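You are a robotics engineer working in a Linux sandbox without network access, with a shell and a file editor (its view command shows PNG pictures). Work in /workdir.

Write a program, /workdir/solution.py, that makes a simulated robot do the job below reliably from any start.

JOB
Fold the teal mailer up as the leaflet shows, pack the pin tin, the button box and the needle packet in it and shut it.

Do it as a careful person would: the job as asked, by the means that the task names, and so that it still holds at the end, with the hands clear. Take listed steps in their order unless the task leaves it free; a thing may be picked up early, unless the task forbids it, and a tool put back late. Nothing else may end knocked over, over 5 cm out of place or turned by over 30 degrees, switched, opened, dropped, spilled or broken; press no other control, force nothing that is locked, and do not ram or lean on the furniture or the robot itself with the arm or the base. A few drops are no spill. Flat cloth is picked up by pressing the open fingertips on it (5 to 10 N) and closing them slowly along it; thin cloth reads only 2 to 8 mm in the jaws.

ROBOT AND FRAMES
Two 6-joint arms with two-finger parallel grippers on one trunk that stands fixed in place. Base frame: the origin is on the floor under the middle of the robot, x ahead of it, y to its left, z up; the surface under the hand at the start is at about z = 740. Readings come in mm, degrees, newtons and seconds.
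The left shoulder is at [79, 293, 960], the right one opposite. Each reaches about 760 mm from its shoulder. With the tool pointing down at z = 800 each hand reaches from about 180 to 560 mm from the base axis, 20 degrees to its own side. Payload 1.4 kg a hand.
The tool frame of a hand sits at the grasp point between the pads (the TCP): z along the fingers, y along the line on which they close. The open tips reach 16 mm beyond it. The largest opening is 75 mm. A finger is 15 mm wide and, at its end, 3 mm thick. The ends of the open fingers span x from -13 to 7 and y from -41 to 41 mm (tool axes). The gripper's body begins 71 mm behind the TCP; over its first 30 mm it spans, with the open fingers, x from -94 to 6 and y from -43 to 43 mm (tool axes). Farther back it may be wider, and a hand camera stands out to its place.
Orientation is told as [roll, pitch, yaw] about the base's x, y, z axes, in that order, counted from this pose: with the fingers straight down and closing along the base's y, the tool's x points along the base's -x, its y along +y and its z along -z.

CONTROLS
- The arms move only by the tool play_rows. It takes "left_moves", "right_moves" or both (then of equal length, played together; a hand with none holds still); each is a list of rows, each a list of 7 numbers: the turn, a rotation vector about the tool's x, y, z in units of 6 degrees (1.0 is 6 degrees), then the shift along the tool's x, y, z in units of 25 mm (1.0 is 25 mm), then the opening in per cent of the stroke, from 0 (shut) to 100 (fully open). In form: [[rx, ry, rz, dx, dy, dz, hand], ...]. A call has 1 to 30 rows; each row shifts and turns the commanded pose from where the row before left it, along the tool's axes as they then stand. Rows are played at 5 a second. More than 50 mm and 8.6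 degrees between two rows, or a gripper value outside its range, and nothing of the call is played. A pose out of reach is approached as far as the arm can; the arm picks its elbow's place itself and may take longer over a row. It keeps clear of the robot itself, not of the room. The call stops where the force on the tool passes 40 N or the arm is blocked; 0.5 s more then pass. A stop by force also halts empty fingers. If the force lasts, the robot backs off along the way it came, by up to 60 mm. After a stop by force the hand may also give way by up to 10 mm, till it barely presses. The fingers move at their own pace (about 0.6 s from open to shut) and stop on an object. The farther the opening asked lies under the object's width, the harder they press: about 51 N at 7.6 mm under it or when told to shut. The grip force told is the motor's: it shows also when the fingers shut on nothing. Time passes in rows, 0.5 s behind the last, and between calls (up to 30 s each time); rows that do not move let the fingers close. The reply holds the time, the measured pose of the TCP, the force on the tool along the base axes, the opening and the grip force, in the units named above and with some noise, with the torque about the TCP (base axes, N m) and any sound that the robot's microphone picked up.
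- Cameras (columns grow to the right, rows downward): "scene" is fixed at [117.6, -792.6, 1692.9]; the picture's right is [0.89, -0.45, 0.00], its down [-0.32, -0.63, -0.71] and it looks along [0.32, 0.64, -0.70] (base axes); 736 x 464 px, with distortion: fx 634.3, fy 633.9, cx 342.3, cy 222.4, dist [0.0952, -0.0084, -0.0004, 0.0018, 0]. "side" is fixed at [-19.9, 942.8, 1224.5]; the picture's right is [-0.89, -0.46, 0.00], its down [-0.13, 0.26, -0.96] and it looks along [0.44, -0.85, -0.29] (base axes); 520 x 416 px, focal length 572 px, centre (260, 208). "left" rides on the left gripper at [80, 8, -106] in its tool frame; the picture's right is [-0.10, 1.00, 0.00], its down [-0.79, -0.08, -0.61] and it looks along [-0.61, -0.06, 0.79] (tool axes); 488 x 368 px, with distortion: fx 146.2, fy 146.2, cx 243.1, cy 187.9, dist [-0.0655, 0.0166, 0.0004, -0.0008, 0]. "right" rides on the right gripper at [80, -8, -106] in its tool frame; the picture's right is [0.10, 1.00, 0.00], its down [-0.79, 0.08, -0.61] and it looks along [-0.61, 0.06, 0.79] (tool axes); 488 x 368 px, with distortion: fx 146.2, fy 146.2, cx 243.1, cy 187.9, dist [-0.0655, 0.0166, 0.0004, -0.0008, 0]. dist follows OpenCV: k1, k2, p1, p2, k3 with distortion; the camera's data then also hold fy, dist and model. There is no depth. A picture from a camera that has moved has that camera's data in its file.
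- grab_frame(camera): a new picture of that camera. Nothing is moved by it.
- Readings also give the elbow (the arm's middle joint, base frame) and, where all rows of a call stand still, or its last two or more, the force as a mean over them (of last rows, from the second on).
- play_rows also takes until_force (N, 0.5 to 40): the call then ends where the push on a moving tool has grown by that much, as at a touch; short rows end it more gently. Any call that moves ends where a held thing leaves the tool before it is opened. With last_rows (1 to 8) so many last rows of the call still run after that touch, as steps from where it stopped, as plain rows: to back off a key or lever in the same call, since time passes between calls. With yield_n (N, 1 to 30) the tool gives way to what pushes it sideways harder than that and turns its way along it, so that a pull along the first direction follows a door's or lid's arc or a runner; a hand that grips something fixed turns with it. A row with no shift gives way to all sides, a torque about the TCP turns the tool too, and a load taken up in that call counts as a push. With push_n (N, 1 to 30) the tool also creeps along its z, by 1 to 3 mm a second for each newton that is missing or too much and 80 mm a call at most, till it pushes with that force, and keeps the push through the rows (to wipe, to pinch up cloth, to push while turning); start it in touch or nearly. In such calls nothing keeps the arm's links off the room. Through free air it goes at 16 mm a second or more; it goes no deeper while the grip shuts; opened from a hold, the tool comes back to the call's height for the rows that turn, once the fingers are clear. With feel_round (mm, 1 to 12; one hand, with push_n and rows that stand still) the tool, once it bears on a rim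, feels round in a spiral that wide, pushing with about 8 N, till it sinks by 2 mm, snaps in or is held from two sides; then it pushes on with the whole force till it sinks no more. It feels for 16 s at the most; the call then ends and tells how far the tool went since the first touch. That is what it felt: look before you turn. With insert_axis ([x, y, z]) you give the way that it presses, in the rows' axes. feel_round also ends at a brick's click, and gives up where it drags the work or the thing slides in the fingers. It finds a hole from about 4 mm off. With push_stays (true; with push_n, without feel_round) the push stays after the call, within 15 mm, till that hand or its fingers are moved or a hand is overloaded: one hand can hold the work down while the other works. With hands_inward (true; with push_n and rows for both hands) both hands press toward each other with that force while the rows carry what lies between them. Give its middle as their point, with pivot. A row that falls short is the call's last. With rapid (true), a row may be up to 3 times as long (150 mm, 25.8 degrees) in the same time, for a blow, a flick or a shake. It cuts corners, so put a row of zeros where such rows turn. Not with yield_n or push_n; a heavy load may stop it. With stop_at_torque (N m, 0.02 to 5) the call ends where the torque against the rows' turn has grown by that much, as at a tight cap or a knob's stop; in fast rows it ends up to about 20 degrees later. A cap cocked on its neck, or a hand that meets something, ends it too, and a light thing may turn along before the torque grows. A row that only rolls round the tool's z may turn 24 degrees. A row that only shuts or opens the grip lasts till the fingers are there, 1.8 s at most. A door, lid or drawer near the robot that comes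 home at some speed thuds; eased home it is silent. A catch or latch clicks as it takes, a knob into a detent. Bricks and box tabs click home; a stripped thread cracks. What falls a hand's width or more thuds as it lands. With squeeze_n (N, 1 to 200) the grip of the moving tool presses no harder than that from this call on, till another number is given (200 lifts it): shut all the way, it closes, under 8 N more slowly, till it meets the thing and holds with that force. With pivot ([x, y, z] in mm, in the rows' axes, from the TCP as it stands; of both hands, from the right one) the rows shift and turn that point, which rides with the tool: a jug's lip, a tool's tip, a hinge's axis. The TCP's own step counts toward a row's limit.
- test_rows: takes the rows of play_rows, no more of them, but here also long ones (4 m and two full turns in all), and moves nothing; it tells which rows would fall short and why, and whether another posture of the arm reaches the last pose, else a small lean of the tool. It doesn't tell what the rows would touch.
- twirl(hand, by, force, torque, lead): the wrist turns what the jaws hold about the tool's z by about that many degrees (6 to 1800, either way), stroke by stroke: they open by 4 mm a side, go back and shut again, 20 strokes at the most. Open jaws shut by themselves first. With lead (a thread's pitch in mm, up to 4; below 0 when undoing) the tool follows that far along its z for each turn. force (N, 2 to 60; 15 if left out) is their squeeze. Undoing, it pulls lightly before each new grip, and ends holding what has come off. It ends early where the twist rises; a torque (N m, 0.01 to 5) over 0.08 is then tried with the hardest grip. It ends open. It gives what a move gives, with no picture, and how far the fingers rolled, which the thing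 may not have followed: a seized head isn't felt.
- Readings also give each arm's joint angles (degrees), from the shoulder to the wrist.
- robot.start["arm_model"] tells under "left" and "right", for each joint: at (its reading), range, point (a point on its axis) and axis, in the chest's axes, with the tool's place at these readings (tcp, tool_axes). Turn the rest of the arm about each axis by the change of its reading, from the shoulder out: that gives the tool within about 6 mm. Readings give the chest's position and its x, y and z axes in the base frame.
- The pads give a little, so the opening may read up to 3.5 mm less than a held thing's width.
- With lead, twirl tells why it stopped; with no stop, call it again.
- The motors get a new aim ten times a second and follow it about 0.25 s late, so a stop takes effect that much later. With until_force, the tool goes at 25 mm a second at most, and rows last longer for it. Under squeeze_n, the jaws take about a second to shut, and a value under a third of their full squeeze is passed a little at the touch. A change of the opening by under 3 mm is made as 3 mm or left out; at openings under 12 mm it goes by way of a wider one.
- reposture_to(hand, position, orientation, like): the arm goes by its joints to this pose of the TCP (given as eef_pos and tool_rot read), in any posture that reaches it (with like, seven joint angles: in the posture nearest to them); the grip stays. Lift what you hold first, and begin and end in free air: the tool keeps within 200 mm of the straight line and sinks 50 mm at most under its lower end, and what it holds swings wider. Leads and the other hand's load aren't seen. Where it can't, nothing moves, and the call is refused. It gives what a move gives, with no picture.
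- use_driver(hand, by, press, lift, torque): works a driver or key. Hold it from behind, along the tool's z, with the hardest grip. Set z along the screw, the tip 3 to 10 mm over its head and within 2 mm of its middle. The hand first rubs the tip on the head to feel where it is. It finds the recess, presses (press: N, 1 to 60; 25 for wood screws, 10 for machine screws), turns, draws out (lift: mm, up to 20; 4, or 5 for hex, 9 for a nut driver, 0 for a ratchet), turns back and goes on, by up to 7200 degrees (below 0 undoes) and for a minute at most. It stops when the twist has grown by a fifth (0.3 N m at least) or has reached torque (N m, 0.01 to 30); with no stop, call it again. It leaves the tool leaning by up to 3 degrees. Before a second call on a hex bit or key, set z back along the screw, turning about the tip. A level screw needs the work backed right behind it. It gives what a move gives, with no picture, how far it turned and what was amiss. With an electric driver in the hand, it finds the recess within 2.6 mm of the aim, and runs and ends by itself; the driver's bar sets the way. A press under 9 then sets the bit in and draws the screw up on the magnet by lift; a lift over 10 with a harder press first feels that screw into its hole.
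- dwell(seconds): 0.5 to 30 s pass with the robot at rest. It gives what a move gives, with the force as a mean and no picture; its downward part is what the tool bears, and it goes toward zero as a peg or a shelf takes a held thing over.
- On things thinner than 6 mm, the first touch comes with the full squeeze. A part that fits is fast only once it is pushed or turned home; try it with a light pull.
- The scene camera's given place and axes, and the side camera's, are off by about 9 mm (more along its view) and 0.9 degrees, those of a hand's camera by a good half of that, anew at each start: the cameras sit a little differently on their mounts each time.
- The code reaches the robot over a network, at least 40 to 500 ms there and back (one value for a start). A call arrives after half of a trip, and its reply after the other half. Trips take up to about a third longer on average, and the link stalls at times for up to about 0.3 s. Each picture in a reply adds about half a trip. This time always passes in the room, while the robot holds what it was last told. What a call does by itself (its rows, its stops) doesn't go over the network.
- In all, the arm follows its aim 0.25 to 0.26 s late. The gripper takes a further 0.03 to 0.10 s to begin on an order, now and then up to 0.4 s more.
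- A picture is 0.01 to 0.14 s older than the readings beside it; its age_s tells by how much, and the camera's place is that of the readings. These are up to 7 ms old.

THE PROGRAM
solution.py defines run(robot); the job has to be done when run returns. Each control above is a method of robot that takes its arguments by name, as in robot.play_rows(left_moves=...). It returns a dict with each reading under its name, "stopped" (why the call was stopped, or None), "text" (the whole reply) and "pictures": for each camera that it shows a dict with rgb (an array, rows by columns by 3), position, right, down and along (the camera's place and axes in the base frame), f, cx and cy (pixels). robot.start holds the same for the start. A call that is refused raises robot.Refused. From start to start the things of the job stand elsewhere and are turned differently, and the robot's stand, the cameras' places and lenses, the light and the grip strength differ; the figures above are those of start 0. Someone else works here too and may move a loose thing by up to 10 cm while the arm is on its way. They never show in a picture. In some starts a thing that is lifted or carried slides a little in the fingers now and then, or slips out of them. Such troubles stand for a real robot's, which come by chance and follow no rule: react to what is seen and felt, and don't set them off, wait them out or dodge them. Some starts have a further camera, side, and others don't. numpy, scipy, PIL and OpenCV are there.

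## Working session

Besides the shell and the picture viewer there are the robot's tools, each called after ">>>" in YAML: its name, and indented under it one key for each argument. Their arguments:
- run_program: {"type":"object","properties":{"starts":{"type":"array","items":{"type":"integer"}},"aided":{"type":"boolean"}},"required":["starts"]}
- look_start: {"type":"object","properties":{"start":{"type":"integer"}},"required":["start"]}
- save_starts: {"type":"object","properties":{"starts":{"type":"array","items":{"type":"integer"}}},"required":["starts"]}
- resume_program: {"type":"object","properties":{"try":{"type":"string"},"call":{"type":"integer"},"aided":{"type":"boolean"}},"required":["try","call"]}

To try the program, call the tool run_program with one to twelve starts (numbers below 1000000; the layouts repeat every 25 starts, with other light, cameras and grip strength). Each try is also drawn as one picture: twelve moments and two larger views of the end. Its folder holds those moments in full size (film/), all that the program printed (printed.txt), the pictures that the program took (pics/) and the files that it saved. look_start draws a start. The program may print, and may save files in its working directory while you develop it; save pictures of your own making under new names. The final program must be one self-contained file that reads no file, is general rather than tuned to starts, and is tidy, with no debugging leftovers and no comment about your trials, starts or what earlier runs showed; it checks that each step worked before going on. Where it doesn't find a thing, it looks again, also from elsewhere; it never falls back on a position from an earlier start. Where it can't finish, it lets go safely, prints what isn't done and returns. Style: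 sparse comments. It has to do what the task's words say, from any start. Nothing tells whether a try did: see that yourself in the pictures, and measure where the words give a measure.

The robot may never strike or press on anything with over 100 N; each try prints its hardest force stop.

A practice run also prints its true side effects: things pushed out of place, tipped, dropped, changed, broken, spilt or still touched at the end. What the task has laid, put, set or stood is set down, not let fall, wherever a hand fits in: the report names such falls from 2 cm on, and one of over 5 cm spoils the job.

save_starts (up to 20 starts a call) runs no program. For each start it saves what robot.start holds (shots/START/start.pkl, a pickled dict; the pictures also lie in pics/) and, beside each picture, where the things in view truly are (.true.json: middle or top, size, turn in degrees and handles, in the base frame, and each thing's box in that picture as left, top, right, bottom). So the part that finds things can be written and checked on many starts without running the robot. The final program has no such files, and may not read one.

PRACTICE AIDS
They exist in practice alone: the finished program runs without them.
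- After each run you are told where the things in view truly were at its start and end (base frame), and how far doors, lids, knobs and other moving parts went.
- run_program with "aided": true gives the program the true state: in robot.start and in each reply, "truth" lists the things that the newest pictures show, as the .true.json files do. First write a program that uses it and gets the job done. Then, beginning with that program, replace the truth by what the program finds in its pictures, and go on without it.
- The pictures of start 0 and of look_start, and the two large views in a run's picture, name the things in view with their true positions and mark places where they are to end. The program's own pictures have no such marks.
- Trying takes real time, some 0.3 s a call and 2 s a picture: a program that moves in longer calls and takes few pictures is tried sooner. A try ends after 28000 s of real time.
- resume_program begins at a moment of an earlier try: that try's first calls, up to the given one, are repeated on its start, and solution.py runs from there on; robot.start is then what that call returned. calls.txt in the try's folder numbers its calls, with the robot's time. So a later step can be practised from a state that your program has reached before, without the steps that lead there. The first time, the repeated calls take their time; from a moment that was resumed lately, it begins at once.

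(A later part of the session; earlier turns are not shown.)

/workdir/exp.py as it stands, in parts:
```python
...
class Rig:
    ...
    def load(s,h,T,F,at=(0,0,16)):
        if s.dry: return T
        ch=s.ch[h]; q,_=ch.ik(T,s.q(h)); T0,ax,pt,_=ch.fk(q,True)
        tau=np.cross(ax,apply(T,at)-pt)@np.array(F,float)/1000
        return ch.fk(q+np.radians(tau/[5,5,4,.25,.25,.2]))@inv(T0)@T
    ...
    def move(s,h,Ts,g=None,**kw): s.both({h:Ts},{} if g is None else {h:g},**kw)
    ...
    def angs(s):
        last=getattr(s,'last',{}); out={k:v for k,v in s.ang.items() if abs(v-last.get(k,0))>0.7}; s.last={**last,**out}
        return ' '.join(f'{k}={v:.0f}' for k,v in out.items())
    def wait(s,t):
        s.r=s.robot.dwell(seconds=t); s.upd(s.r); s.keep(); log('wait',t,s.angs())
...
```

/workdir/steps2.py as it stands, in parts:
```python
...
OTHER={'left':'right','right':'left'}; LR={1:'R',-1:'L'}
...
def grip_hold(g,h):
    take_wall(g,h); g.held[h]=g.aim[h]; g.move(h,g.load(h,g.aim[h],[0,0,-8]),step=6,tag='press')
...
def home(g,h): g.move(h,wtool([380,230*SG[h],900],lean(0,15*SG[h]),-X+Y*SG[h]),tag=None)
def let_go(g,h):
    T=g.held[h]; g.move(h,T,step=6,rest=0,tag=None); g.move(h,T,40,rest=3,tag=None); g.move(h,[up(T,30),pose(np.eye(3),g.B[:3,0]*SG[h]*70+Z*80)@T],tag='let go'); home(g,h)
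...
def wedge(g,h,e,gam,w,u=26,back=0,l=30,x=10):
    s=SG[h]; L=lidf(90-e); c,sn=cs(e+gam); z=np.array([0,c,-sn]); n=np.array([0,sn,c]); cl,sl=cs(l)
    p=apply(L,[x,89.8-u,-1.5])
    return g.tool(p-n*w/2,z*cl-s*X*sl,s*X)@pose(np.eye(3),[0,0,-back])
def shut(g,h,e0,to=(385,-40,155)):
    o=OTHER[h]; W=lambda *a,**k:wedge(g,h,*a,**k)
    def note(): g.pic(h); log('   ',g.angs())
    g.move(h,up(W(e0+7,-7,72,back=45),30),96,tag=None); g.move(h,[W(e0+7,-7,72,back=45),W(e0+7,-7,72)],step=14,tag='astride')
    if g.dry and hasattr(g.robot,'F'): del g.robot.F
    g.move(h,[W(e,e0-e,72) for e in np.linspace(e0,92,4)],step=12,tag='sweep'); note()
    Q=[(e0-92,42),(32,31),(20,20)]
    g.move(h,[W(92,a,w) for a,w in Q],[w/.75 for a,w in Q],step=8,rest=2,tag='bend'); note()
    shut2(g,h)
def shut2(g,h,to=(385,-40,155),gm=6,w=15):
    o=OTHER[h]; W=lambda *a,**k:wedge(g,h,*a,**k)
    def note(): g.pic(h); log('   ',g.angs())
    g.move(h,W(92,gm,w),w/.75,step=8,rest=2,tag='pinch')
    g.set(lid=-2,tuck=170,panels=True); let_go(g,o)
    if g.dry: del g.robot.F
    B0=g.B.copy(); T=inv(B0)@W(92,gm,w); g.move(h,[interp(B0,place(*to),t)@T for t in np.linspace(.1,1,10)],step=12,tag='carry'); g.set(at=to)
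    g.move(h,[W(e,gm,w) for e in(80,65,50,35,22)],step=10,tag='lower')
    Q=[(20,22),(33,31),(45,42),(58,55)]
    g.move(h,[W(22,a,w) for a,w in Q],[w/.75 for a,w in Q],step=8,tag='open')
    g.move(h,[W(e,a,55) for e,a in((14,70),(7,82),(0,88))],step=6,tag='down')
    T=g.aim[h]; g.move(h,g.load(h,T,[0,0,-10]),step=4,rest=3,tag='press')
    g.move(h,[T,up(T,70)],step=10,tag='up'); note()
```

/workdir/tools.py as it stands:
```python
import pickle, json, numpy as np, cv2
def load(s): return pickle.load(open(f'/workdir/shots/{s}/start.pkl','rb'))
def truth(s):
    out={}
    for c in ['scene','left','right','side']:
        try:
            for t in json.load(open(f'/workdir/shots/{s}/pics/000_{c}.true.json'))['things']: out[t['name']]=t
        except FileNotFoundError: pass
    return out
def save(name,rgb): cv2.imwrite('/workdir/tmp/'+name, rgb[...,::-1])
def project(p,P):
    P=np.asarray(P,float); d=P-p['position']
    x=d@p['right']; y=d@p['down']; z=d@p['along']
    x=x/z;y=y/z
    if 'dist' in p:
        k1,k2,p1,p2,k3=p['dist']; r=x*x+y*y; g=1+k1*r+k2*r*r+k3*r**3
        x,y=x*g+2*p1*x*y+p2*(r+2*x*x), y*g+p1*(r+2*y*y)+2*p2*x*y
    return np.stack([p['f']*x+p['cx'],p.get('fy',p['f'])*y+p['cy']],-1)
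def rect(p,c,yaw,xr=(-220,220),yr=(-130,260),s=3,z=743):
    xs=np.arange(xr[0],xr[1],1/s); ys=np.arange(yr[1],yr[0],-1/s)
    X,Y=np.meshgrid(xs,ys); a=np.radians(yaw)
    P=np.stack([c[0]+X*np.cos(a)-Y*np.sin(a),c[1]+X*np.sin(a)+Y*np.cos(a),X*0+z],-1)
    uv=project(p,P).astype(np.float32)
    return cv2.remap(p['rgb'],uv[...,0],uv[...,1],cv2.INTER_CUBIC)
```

```bash
cd /workdir
python3 - <<'E'
s=open('steps2.py').read()
a=s.index("    Q=[(e0-92,42)")
s=s[:a]+'''    shut2(g,h)
def jaw(gam,beta,u=26):
    c,s=cs(gam); cp,sp=cs(180-beta-gam); a=u*c-1.5*s; n=-u*s-1.5*c
    return (1.5+a*sp)/cp-n
def shut2(g,h,beta=122,g0=42):
    o=OTHER[h]
    def M(Q,tag,**k): g.move(h,[wedge(g,h,e,a,jaw(a,b)) for e,a,b in Q],[jaw(a,b)/.75 for e,a,b in Q],step=8,tag=tag,**k)
    M([(92,g0,95),(92,30,110),(92,15,beta)],'pinch',rest=2)
    g.set(lid=-2,tuck=beta,panels=True); let_go(g,o); g.pic(h); log('   ',g.angs())
    if g.dry: del g.robot.F
    M([(80,17,beta),(65,20,beta)],'lower'); M([(50,24,beta),(35,28,beta)],'lower'); M([(28,30,beta),(21,32,beta)],'enter')
    g.move(h,[wedge(g,h,21,a,w) for a,w in((45,42),(58,55))],[42/.75,55/.75],step=8,tag='open')
    g.move(h,[wedge(g,h,e,a,55) for e,a in((14,70),(7,82),(0,88))],step=6,tag='down')
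    T=g.aim[h]; g.move(h,g.load(h,T,[0,0,-10]),step=4,rest=3,tag='press')
    g.move(h,[T,up(T,70)],step=10,tag='up')
'''
open('steps2.py','w').write(s)
E
cat > solution.py <<'E'
import sys; sys.path.insert(0,'/workdir')
from steps2 import *
START=16
@guarded
def run(robot):
    g=Rig(robot,START); g.set(at=(385,-24,105),back=90,lid=-39,front=90,wingL=94,wingR=94,panels=True,**{k+s:90 for k in('bear','fear','outer','top','inner') for s in 'LR'})
    if g.dry: home(g,'left'); grip_hold(g,'right'); g.move('left',up(wedge(g,'left',92,42,70),50)); del g.robot.F
    shut2(g,'left'); home(g,'left'); g.wait(5); g.pic('scene'); log(g.ang)
E
python3 dry.py 16 | grep -v "^line [0-9]* [a-zA-Z]* \[.-[a-zA-Z]* 0 finger@0\]$"; sed -n 220,223p runs/051_start16/calls.txt
```

```text
220 568.1 s play_rows
221 570.5 s play_rows
222 570.7 s grab_frame
223 573.4 s play_rows
```

>>> resume_program:
  try: "051_start16"
  call: 221
  aided: true

```text
start 16: the program ran to its end; ended at 608 s after 16 calls; force stops 0; side effects: none; picture: runs/053_start16/film.png
truly, at the start (base frame, mm): teal mailer middle [381.0, -85.0, 741.0], turned -96.0 degrees; pin tin middle [453.0, 193.0, 748.0], turned 127.0 degrees; teal mailer inside top [385.0, -85.0, 743.0], turned -96.0 degrees; button box middle [558.0, 167.0, 748.0], turned -42.0 degrees; needle packet middle [563.0, 77.0, 748.0], turned 71.0 degrees; teal mailer front wall middle [308.0, -77.0, 741.0], turned to -0.0 degrees (shut 90.0, open 0.0); teal mailer left front ear middle [319.0, 17.0, 741.0], turned to -0.0 degrees (shut 90.0, open 0.0); teal mailer right front ear middle [299.0, -172.0, 741.0], turned to -0.0 degrees (shut 90.0, open 0.0); teal mailer left outer wall middle [392.0, 21.0, 741.0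], turned to -0.0 degrees (shut 90.0, open 0.0); teal mailer right outer wall middle [370.0, -190.0, 741.0], turned to -0.0 degrees (shut 90.0, open 0.0); teal mailer back wall middle [455.0, -92.0, 741.0], turned to -0.0 degrees (shut 90.0, open 0.0); teal mailer left wall top middle [395.0, 52.0, 741.0], turned to -0.0 degrees (shut 90.0, open 0.0); teal mailer right wall top middle [367.0, -221.0, 741.0], turned to -0.0 degrees (shut 90.0, open 0.0); teal mailer left back ear middle [463.0, 2.0, 741.0], turned to 0.0 degrees (shut 90.0, open 0.0); teal mailer right back ear middle [444.0, -186.0, 741.0], turned to 0.0 degrees (shut 90.0, open 0.0); teal mailer left inner wall middle [398.0, 81.0, 741.0], turned to -0.0 degrees (shut 90.0, open 0.0)
truly, at the end (base frame, mm): teal mailer middle [381.0, -24.0, 741.0], turned 103.0 degrees; pin tin middle [453.0, 193.0, 748.0], turned 127.0 degrees; button box middle [558.0, 167.0, 748.0], turned -42.0 degrees; needle packet middle [563.0, 77.0, 748.0], turned 71.0 degrees; teal mailer left wall top middle [399.0, -97.0, 797.0], turned to 80.7 degrees (shut 90.0, open 0.0); teal mailer left outer wall middle [399.0, -100.0, 769.0], turned to 89.6 degrees (shut 90.0, open 0.0); teal mailer left inner wall middle [398.0, -94.0, 771.0], turned to 98.5 degrees (shut 90.0, open 0.0); teal mailer left lid wing middle [395.0, -88.0, 775.0], turned to 93.6 degrees (shut 90.0, open 0.0); teal mailer right wall top middle [364.0, 49.0, 797.0], turned to 86.6 degrees (shut 90.0, open 0.0); teal mailer right outer wall middle [363.0, 52.0, 769.0], turned to 89.5 degrees (shut 90.0, open 0.0); teal mailer right inner wall middle [365.0, 45.0, 770.0], turned to 92.7 degrees (shut 90.0, open 0.0); teal mailer right lid wing middle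 [365.0, 39.0, 775.0], turned to 95.0 degrees (shut 90.0, open 0.0); teal mailer lid middle [381.0, -24.0, 795.0], turned to 90.7 degrees (shut 90.0, open 0.0); teal mailer back wall middle [337.0, -35.0, 769.0], turned to 91.3 degrees (shut 90.0, open 0.0); ribbon reel middle [404.0, -445.0, 778.0], turned 0.0 degrees; ribbon reel middle [458.0, -445.0, 778.0], turned 0.0 degrees
truly, parts that move: teal mailer front wall turns from 90 (shut) to 0 (open) degrees: -0 at the start, -0 to 90.8 on the way, 89.1 at the end; teal mailer left front ear turns from 90 (shut) to 0 (open) degrees: -0 at the start, -0 to -0 on the way, -0 at the end; teal mailer right front ear turns from 90 (shut) to 0 (open) degrees: -0 at the start, -0 to -0 on the way, -0 at the end; teal mailer left outer wall turns from 90 (shut) to 0 (open) degrees: -0 at the start, -0 to 89.6 on the way, 89.6 at the end; teal mailer right outer wall turns from 90 (shut) to 0 (open) degrees: -0 at the start, -0 to 89.5 on the way, 89.5 at the end; teal mailer back wall turns from 90 (shut) to 0 (open) degrees: -0 at the start, -0 to 91.4 on the way, 91.3 at the end; teal mailer left wall top turns from 90 (shut) to 0 (open) degrees: -0 at the start, -0 to 80.7 on the way, 80.7 at the end; teal mailer right wall top turns from 90 (shut) to 0 (open) degrees: -0 at the start, -0 to 86.8 on the way, 86.6 at the end
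```

```bash
cd /workdir; ./lg 1 110
```

```text
== 053_start16 237 607.7 s gr
state from dir/runs/051_start16/state.pkl
574 pinch l 10,34,124 d -2,-5,3 F 2,-1,2 w34.5/1 tuck=119 front=90 lid=6 fearR=89 wingL=94 wingR=95 back=91 fearL=89 outerR=90 bearL=89 topR=87 outerL=90 bearR=89 innerR=93 innerL=98 topL=81 384,-24,105,0
579 let go r -94,-46,115 d -1,2,-1 F 0,1,-0 w30.6/0 tuck=118 lid=5 382,-26,103,0
 
584 lower l 10,6,112 d -2,-2,1 F -1,-0,2 w30.9/1 tuck=123 lid=24 
587 lower l 10,-16,87 d -2,0,2 F 1,2,2 w27.6/2 tuck=128 lid=51 383,-26,103,0
588 enter l 10,-23,71 d -2,1,2 F 1,2,3 w27.6/2 tuck=126 lid=66 
590 open l 9,-41,74 d 0,6,-1 F -1,-1,2 w55.4/0 tuck=105 lid=67 381,-25,103,0
593 down l 10,-45,56 d -0,4,1 F 1,2,5 w55.4/0 tuck=91 front=89 lid=88 
595 press l 26,-36,42 d -16,-3,10 F -1,-0,12 w55.2/0 tuck=88 lid=92 381,-24,103,0
598 up l 9,-45,126 d -0,0,-4 F 0,-1,-0 w55.2/0 tuck=89 lid=91 
wait 5 
{'tuck': 88.8, 'front': 89.1, 'lid': 90.7, 'fearR': 89.4, 'wingL': 93.6, 'wingR': 95.0, 'back': 91.3, 'fearL': 89.4, 'outerR': 89.5, 'bearL': 89.4, 'topR': 86.6, 'outerL': 89.6, 'bearR': 89.4, 'innerR': 92.7, 'innerL': 98.5, 'topL': 80.7}
```

```bash
cd /workdir && ls && wc -l *.py
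```

```text
__pycache__
dry.py
exp.py
geo.py
kin.py
lg
log.txt
pics
runs
shots
solution.py
start0
steps.py
steps2.py
tmp
tools.py
vis.py
   38 dry.py
  110 exp.py
   55 geo.py
   49 kin.py
    8 solution.py
  178 steps.py
  107 steps2.py
   24 tools.py
   73 vis.py
  642 total
```

```bash
cd /workdir && cat kin.py exp.py vis.py
```

```text
import numpy as np
from scipy.spatial.transform import Rotation as Rot
DOWN=np.diag([-1.,1.,-1.])
def rv(v): return Rot.from_rotvec(v).as_matrix()
def rot(axis,deg):
    a=np.asarray(axis,float); return rv(a/np.linalg.norm(a)*np.radians(deg))
def logr(R): return Rot.from_matrix(R).as_rotvec()
def pose(R,p):
    T=np.eye(4); T[:3,:3]=R; T[:3,3]=p; return T
def inv(T): return pose(T[:3,:3].T,-T[:3,:3].T@T[:3,3])
def rpy(a): return Rot.from_euler('xyz',a,degrees=True).as_matrix()@DOWN
def to_rpy(R): return Rot.from_matrix(R@DOWN).as_euler('xyz',degrees=True)
def read_pose(r,h): return pose(rpy(r[h+'_tool_rot']),r[h+'_eef_pos'])
J=[0,1,3,4,5,6]
class Chain:
    def __init__(s,start,h):
        m=start['arm_model'][h]
        s.q0=np.radians(np.array(m['at'])[J]); s.lim=np.radians(np.array(m['range'])[J])
        s.pt=np.array(m['point'])[J]+[0,0,960.]; s.ax=np.array(m['axis'])[J]; s.ax/=np.linalg.norm(s.ax,axis=1)[:,None]
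        u,_,v=np.linalg.svd(np.array(m['tool_axes']).T)
        s.T0=pose(u@v,np.array(m['tcp'])+[0,0,960.])
        s.K=[np.array([[0,-a[2],a[1]],[a[2],0,-a[0]],[-a[1],a[0],0]]) for a in s.ax]
        s.K2=[k@k for k in s.K]
    def fk(s,q,full=False):
        R=np.eye(3); p=np.zeros(3); ax=[];pt=[];Ts=[]
        for i in range(6):
            ax.append(R@s.ax[i]); pt.append(R@s.pt[i]+p)
            d=q[i]-s.q0[i]; Ri=np.eye(3)+np.sin(d)*s.K[i]+(1-np.cos(d))*s.K2[i]
            p=p+R@(s.pt[i]-Ri@s.pt[i]); R=R@Ri
            if full: Ts.append(pose(R,p))
        T=pose(R,p)@s.T0
        return (T,np.array(ax),np.array(pt),Ts) if full else T
    def ik(s,T,q=None,n=40):
        q=s.q0.copy() if q is None else q.copy()
        for _ in range(n):
            F,ax,pt,_=s.fk(q,True)
            e=np.r_[T[:3,3]-F[:3,3],200*logr(T[:3,:3]@F[:3,:3].T)]
            if np.linalg.norm(e)<0.05: break
            Jm=np.c_[np.cross(ax,F[:3,3]-pt),200*ax].T
            dq=Jm.T@np.linalg.solve(Jm@Jm.T+25*np.eye(6),e)
            dq*=min(1,0.4/np.abs(dq).max())
            q=np.clip(q+dq,s.lim[:,0],s.lim[:,1])
        return q,np.linalg.norm(e)
    def margin(s,q): return np.degrees(np.minimum(q-s.lim[:,0],s.lim[:,1]-q)).min()
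def interp(A,B,t):
    return pose(A[:3,:3]@rv(t*logr(A[:3,:3].T@B[:3,:3])),A[:3,3]+t*(B[:3,3]-A[:3,3]))
def row(A,B,g):
    D=inv(A)@B
    return [*map(float,np.degrees(logr(D[:3,:3]))/6),*map(float,D[:3,3]/25),float(g)]
import sys,pickle,copy; sys.path.insert(0,'/workdir/tmp')
from vis import *
np.set_printoptions(precision=1,suppress=True,linewidth=220)
LOG=open('log.txt','w')
def log(*a): print(*a,file=LOG,flush=True)
def unit(v): v=np.asarray(v,float); return v/np.linalg.norm(v)
SHORT={'front wall':'front','back wall':'back','lid':'lid','tuck flap':'tuck'}
for s_,S_ in(('left','L'),('right','R')): SHORT.update({s_+' front ear':'fear'+S_,s_+' back ear':'bear'+S_,s_+' outer wall':'outer'+S_,s_+' wall top':'top'+S_,s_+' inner wall':'inner'+S_,s_+' lid wing':'wing'+S_})
DUMP=[]; STATE={}
class Abort(Exception): pass
def guarded(f):
    def run(robot):
        try: f(robot)
        except Abort: pass
        pickle.dump(STATE,open('state.pkl','wb'))
    return run
class Rig:
    def __init__(s,robot,start=None):
        x=[t for t in robot.start['truth'] if t['name']=='teal mailer'][0]['centre'][0]
        s.start=start=start or min({4:412,7:447,16:381}.items(),key=lambda k:abs(k[1]-x))[0]
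        s.robot=robot; s.r=robot.start; s.H=('left','right'); s.n=0
        st=pickle.load(open(f'/workdir/shots/{start}/start.pkl','rb'))
        s.ch={h:Chain(st,h) for h in s.H}; s.cmd={h:read_pose(s.r,h) for h in s.H}; s.g={h:100 if s.r[h+'_gripper_width']>70 else 0 for h in s.H}
        c=pickle.load(open('/workdir/tmp/cal0.pkl','rb')); s.cal={h:c[start,h] for h in s.H}
        s.dry=robot.dry is True
        if s.dry: s.cal={h:np.zeros(12) for h in s.H}
        s.ang={}; s.held={}; s.upd(s.r); s.aim={h:s.true(h) for h in s.H}
        if not s.dry:
            import glob
            for f in sorted(glob.glob('/workdir/runs/*/state.pkl'))[::-1]:
                st=next((v for k,v in pickle.load(open(f,'rb')).items() if np.abs(np.subtract(k,s.key())*[9,5,1,1,1,1,1,1]).max()<1.5),None)
                if st: s.cmd,s.g,s.held,s.aim,s.ang=st; log('state from',f[-30:]); break
    def key(s): return (s.start,round(s.r['t'],1),*np.round(s.r['left_eef_pos']),*np.round(s.r['right_eef_pos']))
    def keep(s):
        if not s.dry: STATE[s.key()]=copy.deepcopy((s.cmd,s.g,s.held,s.aim,s.ang))
    def upd(s,r):
        for t in r.get('truth',[]):
            if t['name']=='teal mailer': s.B=pose(rot([0,0,1],t['yaw']),[*t['centre'][:2],741.5]); s.m=t
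            elif t['name'][12:] in SHORT: s.ang[SHORT[t['name'][12:]]]=t['now']
    def q(s,h): return np.radians(np.array(s.r[h+'_joint angles'])[J])
    def true(s,h):
        q=s.q(h); return s.ch[h].fk(q+np.radians(s.cal[h][6:]))@inv(s.ch[h].fk(q))@read_pose(s.r,h)
    def tocmd(s,h,T):
        q,e=s.ch[h].ik(T,s.q(h))
        return s.ch[h].fk(q-np.radians(s.cal[h][6:]))@inv(s.ch[h].fk(q))@T
    def load(s,h,T,F,at=(0,0,16)):
        if s.dry: return T
        ch=s.ch[h]; q,_=ch.ik(T,s.q(h)); T0,ax,pt,_=ch.fk(q,True)
        tau=np.cross(ax,apply(T,at)-pt)@np.array(F,float)/1000
        return ch.fk(q+np.radians(tau/[5,5,4,.25,.25,.2]))@inv(T0)@T
    def tool(s,tip,z,x,at=(0,0,16)):
        z=unit(z); x=unit(x-z*np.dot(x,z)); R=np.c_[x,np.cross(z,x),z]
        return s.B@pose(R,np.asarray(tip,float)-R@at)
    def move(s,h,Ts,g=None,**kw): s.both({h:Ts},{} if g is None else {h:g},**kw)
    def both(s,P,G={},step=20,tag='',rest=1,soft=False,**kw):
        P={h:[T] if isinstance(T,np.ndarray) else T for h,T in P.items()}; rows={h:[] for h in P}; N=len(next(iter(P.values())))
        W={h:(list(G[h]) if np.ndim(G[h]) else [G[h]]*N) if h in G else [s.g[h]]*N for h in P}
        for h in P:
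            if h in G and not np.ndim(G[h]): s.g[h]=G[h]
        for k in range(N):
            C={h:s.tocmd(h,P[h][k]) for h in P}
            n=int(max(max(np.linalg.norm(C[h][:3,3]-s.cmd[h][:3,3])/step,np.degrees(np.linalg.norm(logr(s.cmd[h][:3,:3].T@C[h][:3,:3])))/min(8,step*.7)) for h in P))+1
            for h in P:
                Q=[interp(s.cmd[h],C[h],i/n) for i in range(n+1)]; rows[h]+=[row(Q[i],Q[i+1],s.g[h]+(W[h][k]-s.g[h])*(i+1)/n) for i in range(n)]; s.cmd[h]=C[h]; s.g[h]=W[h][k]
        for h in P: rows[h]+=[[0]*6+[s.g[h]]]*rest; s.aim[h]=P[h][-1]
        stop=None
        i=-30
        while (i:=i+30)<len(rows[h]):
            s.r=s.robot.play_rows(**{h+'_moves':rows[h][i:i+30] for h in P},**kw); s.upd(s.r)
            if s.dry and s.robot.bad: f=sys._getframe(1); f=f.f_back if f.f_code.co_name=='move' else f; print('line',f.f_lineno,tag,s.robot.bad)
            if s.r['stopped'] and 'left the tool' in s.r['stopped']:
                log('  (left the tool)')
                for h in s.H: s.cmd[h]=read_pose(s.r,h)
                return s.both({h:P[h][-1] for h in P},{h:W[h][-1] for h in P},step=step,tag=tag,rest=rest,soft=soft,**kw)
            if s.r['stopped'] or 'short' in s.r['text']:
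                stop=str(s.r['stopped'])+str([l for l in s.r['text'].split('\n') if 'short' in l]); log('  STOP',stop[:230])
                for h in s.H: s.cmd[h]=read_pose(s.r,h)
                break
        if not stop and not s.dry: DUMP.append({h:(s.cmd[h].copy(),s.r[h+'_joint angles'],s.r[h+'_contact_force'],s.r[h+'_wrist_torque'],read_pose(s.r,h),tag,rest) for h in s.H})
        s.keep(); f=lambda v:','.join(f'{x:.0f}' for x in v)
        if tag is not None or stop:
            out=[]
            for h in P:
                T=inv(s.B)@s.true(h); A=inv(s.B)@P[h][-1]
                out+=[h[0],f(apply(A,[0,0,16])),'d',f(apply(T,[0,0,16])-apply(A,[0,0,16])),'F',f(s.B[:3,:3].T@s.r[h+'_contact_force']),f"w{s.r[h+'_gripper_width']}/{s.r[h+'_finger_force']:.0f}" if .5<s.r[h+'_gripper_width']<70 else '']
            snd=[l[:80] for l in s.r['text'].split('\n') if 'sound' in l or 'hear' in l or 'click' in l]
            m=[int(v) for v in (*s.m['centre'][:2],s.m['yaw'],s.m['tilt'])]; mm=f(m) if m!=getattr(s,'lastm',None) else ''; s.lastm=m
            log(f"{s.r['t']:.0f}",tag,*out,snd or '',s.angs(),mm)
        if stop and not soft: raise Abort
    def pic(s,c):
        r=s.robot.grab_frame(camera=c); s.upd(r); return r['pictures'][c]
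    def set(s,at=None,panels=False,**a):
        if not s.dry: return
        s.ang.update(a)
        if at: s.B=pose(rot([0,0,1],at[2]),[*at[:2],741.5])
        if panels: s.robot.F=lambda:frames(s.B,s.ang)
    def angs(s):
        last=getattr(s,'last',{}); out={k:v for k,v in s.ang.items() if abs(v-last.get(k,0))>0.7}; s.last={**last,**out}
        return ' '.join(f'{k}={v:.0f}' for k,v in out.items())
    def wait(s,t):
        s.r=s.robot.dwell(seconds=t); s.upd(s.r); s.keep(); log('wait',t,s.angs())
D=np.array([0,0,-1.]); X=np.array([1.,0,0]); Y=np.array([0,1.,0]); Z=-D
def lean(dx=0,dy=0):
    return -unit([np.tan(np.radians(dx)),np.tan(np.radians(dy)),1])
def cs(a): return np.cos(np.radians(a)),np.sin(np.radians(a))
def up(T,z): return pose(np.eye(3),[0,0,z])@T
def place(x,y,yaw): return pose(rot(Z,yaw),[x,y,741.5])
def wtool(tip,z,x,at=(0,0,16)):
    z=unit(z); x=unit(x-z*np.dot(x,z)); R=np.c_[x,np.cross(z,x),z]
    return pose(R,np.asarray(tip,float)-R@at)
import numpy as np, cv2
from kin import *
TH=1.5
def _arc(cx,cy,r,a0,a1,n): return [(cx+r*np.cos(a),cy+r*np.sin(a)) for a in np.radians(np.linspace(a0,a1,n))]
def _mirror(p,sx=1,sy=1): return [(sx*x,sy*y) for x,y in p]
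def _sym(p): return list(p)+_mirror(p,-1)[::-1]
def make_panels():
    P={}
    P['base']=(None,(0,0),(1,0),_sym([(78.3,-46.5),(78.3,46.5)]))
    P['front']=('base',(0,-46.5),(-1,0),_sym(_arc(0,-101.5,10.6,90,0,5)+[(75,-101.5),(75,-46.5)]))
    P['back']=('base',(0,46.5),(1,0),_sym([(75,46.5),(75,101.5)]))
    P['lid']=('back',(0,101.5),(1,0),_sym([(67,101.5),(67,191.3)]))
    P['tuck']=('lid',(0,191.3),(1,0),_sym([(62.5,191.3)]+_arc(40.5,218,22,0,90,6)))
    ear=[(75,50),(114,50),(117.2,53.5),(117.2,83.5),(92,98.6),(75,99.2)]
    wing=[(67,103.5),(80,107),(95,118.5),(105,129),(113,143),(113,169),(67,185)]
    for s,n in ((-1,'L'),(1,'R')):
        P['fear'+n]=('front',(75*s,0),(0,-s),_mirror(ear,s,-1))
        P['bear'+n]=('back',(75*s,0),(0,-s),_mirror(ear,s))
        P['outer'+n]=('base',(78.3*s,0),(0,-s),_mirror([(78.3,-48),(133.4,-48),(133.4,48),(78.3,48)],s))
        P['top'+n]=('outer'+n,(133.4*s,0),(0,-s),_mirror([(133.4,-43.9),(140.2,-43.9),(140.2,43.9),(133.4,43.9)],s))
        P['inner'+n]=('top'+n,(140.2*s,0),(0,-s),_mirror([(140.2,-43.9),(193,-41),(193,41),(140.2,43.9)],s))
        P['wing'+n]=('lid',(67*s,0),(0,-s),_mirror(wing,s))
    out={}
    for n,(par,pt,ax,poly) in P.items():
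        poly=np.array(poly,float); poly=poly[np.linalg.norm(poly-np.roll(poly,1,0),axis=1)>1e-6]
        if cv2.contourArea(poly.astype(np.float32),True)<0: poly=poly[::-1]
        out[n]=dict(parent=par,pt=np.array([*pt,0.]),ax=np.array([*ax,0.]),poly=poly)
    return out
PAN=make_panels(); NAMES=list(PAN); HINGES=NAMES[1:]
def frames(B,ang):
    F={'base':B}
    for n in HINGES:
        p=PAN[n]; R=rot(p['ax'],ang.get(n,0.)); F[n]=F[p['parent']]@pose(R,p['pt']-R@p['pt'])
    return F
def inside(poly,xy):
    a=poly; b=np.roll(poly,-1,0); x=xy[:,:1]; y=xy[:,1:2]
    c=((a[:,1]>y)!=(b[:,1]>y))&(x<a[:,0]+(y-a[:,1])*(b[:,0]-a[:,0])/(b[:,1]-a[:,1]+1e-12))
    return c.sum(1)%2==1
def edge_samples(step=5):
    pts=[];nrm=[];own=[];seg=[]
    for i,n in enumerate(NAMES):
        poly=PAN[n]['poly']
        for j,(a,b) in enumerate(zip(poly,np.roll(poly,-1,0))):
            L=np.linalg.norm(b-a); k=max(1,int(L/step)); d=(b-a)/L; o=np.array([d[1],-d[0]])
            p=a+np.outer((np.arange(k)+.5)/k,b-a)
            free=np.ones(k,bool)
            for m in NAMES:
                if m!=n and (PAN[m]['parent']==n or PAN[n]['parent']==m): free&=~inside(PAN[m]['poly'],p+0.5*o)
            for x in p[free]: pts.append([*x,0]); nrm.append([*o,0]); own.append(i); seg.append(j)
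    return np.array(pts),np.array(nrm),np.array(own),np.array(seg)
EP,EN,EO,ES=edge_samples()
def cam_pose(p):
    u,_,v=np.linalg.svd(np.c_[p['right'],p['down'],p['along']]); return pose(u@v,p['position'])
def to_px(p,X):
    z=np.maximum(X[...,2],1e-3); x=X[...,0]/z; y=X[...,1]/z
    if 'dist' in p:
        k1,k2,p1,p2,k3=p['dist']; r=np.minimum(x*x+y*y,9); g=1+k1*r+k2*r*r+k3*r**3
        x,y=x*g+2*p1*x*y+p2*(r+2*x*x), y*g+p1*(r+2*y*y)+2*p2*x*y
    return np.stack([p['f']*x+p['cx'],p.get('fy',p['f'])*y+p['cy']],-1)
def apply(T,X): return np.asarray(X,float)@T[:3,:3].T+T[:3,3]
def proj(p,C,X): return to_px(p,apply(inv(C),X))
def sample(im,uv):
    uv=uv.astype(np.float32); return cv2.remap(im,uv[...,0],uv[...,1],cv2.INTER_LINEAR,borderMode=cv2.BORDER_REPLICATE)
def draw(p,C,F,s=2,col=(255,255,0)):
    im=cv2.resize(p['rgb'],None,fx=s,fy=s,interpolation=cv2.INTER_CUBIC)
    for n in NAMES:
        poly=PAN[n]['poly']; side=np.sign(apply(inv(F[n]),C[:3,3])[2])
        pts=np.concatenate([np.linspace(a,b,6,endpoint=False) for a,b in zip(poly,np.roll(poly,-1,0))])
        X=apply(inv(C)@F[n],np.c_[pts,np.full(len(pts),TH*side)]); uv=(to_px(p,X)+.5)*s-.5
        for i in range(len(uv)):
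            j=(i+1)%len(uv)
            if min(X[i,2],X[j,2])>10 and np.abs(uv[[i,j]]).max()<4000: cv2.line(im,tuple((uv[i]*8).astype(int)),tuple((uv[j]*8).astype(int)),col,1,cv2.LINE_AA,3)
    return im
```

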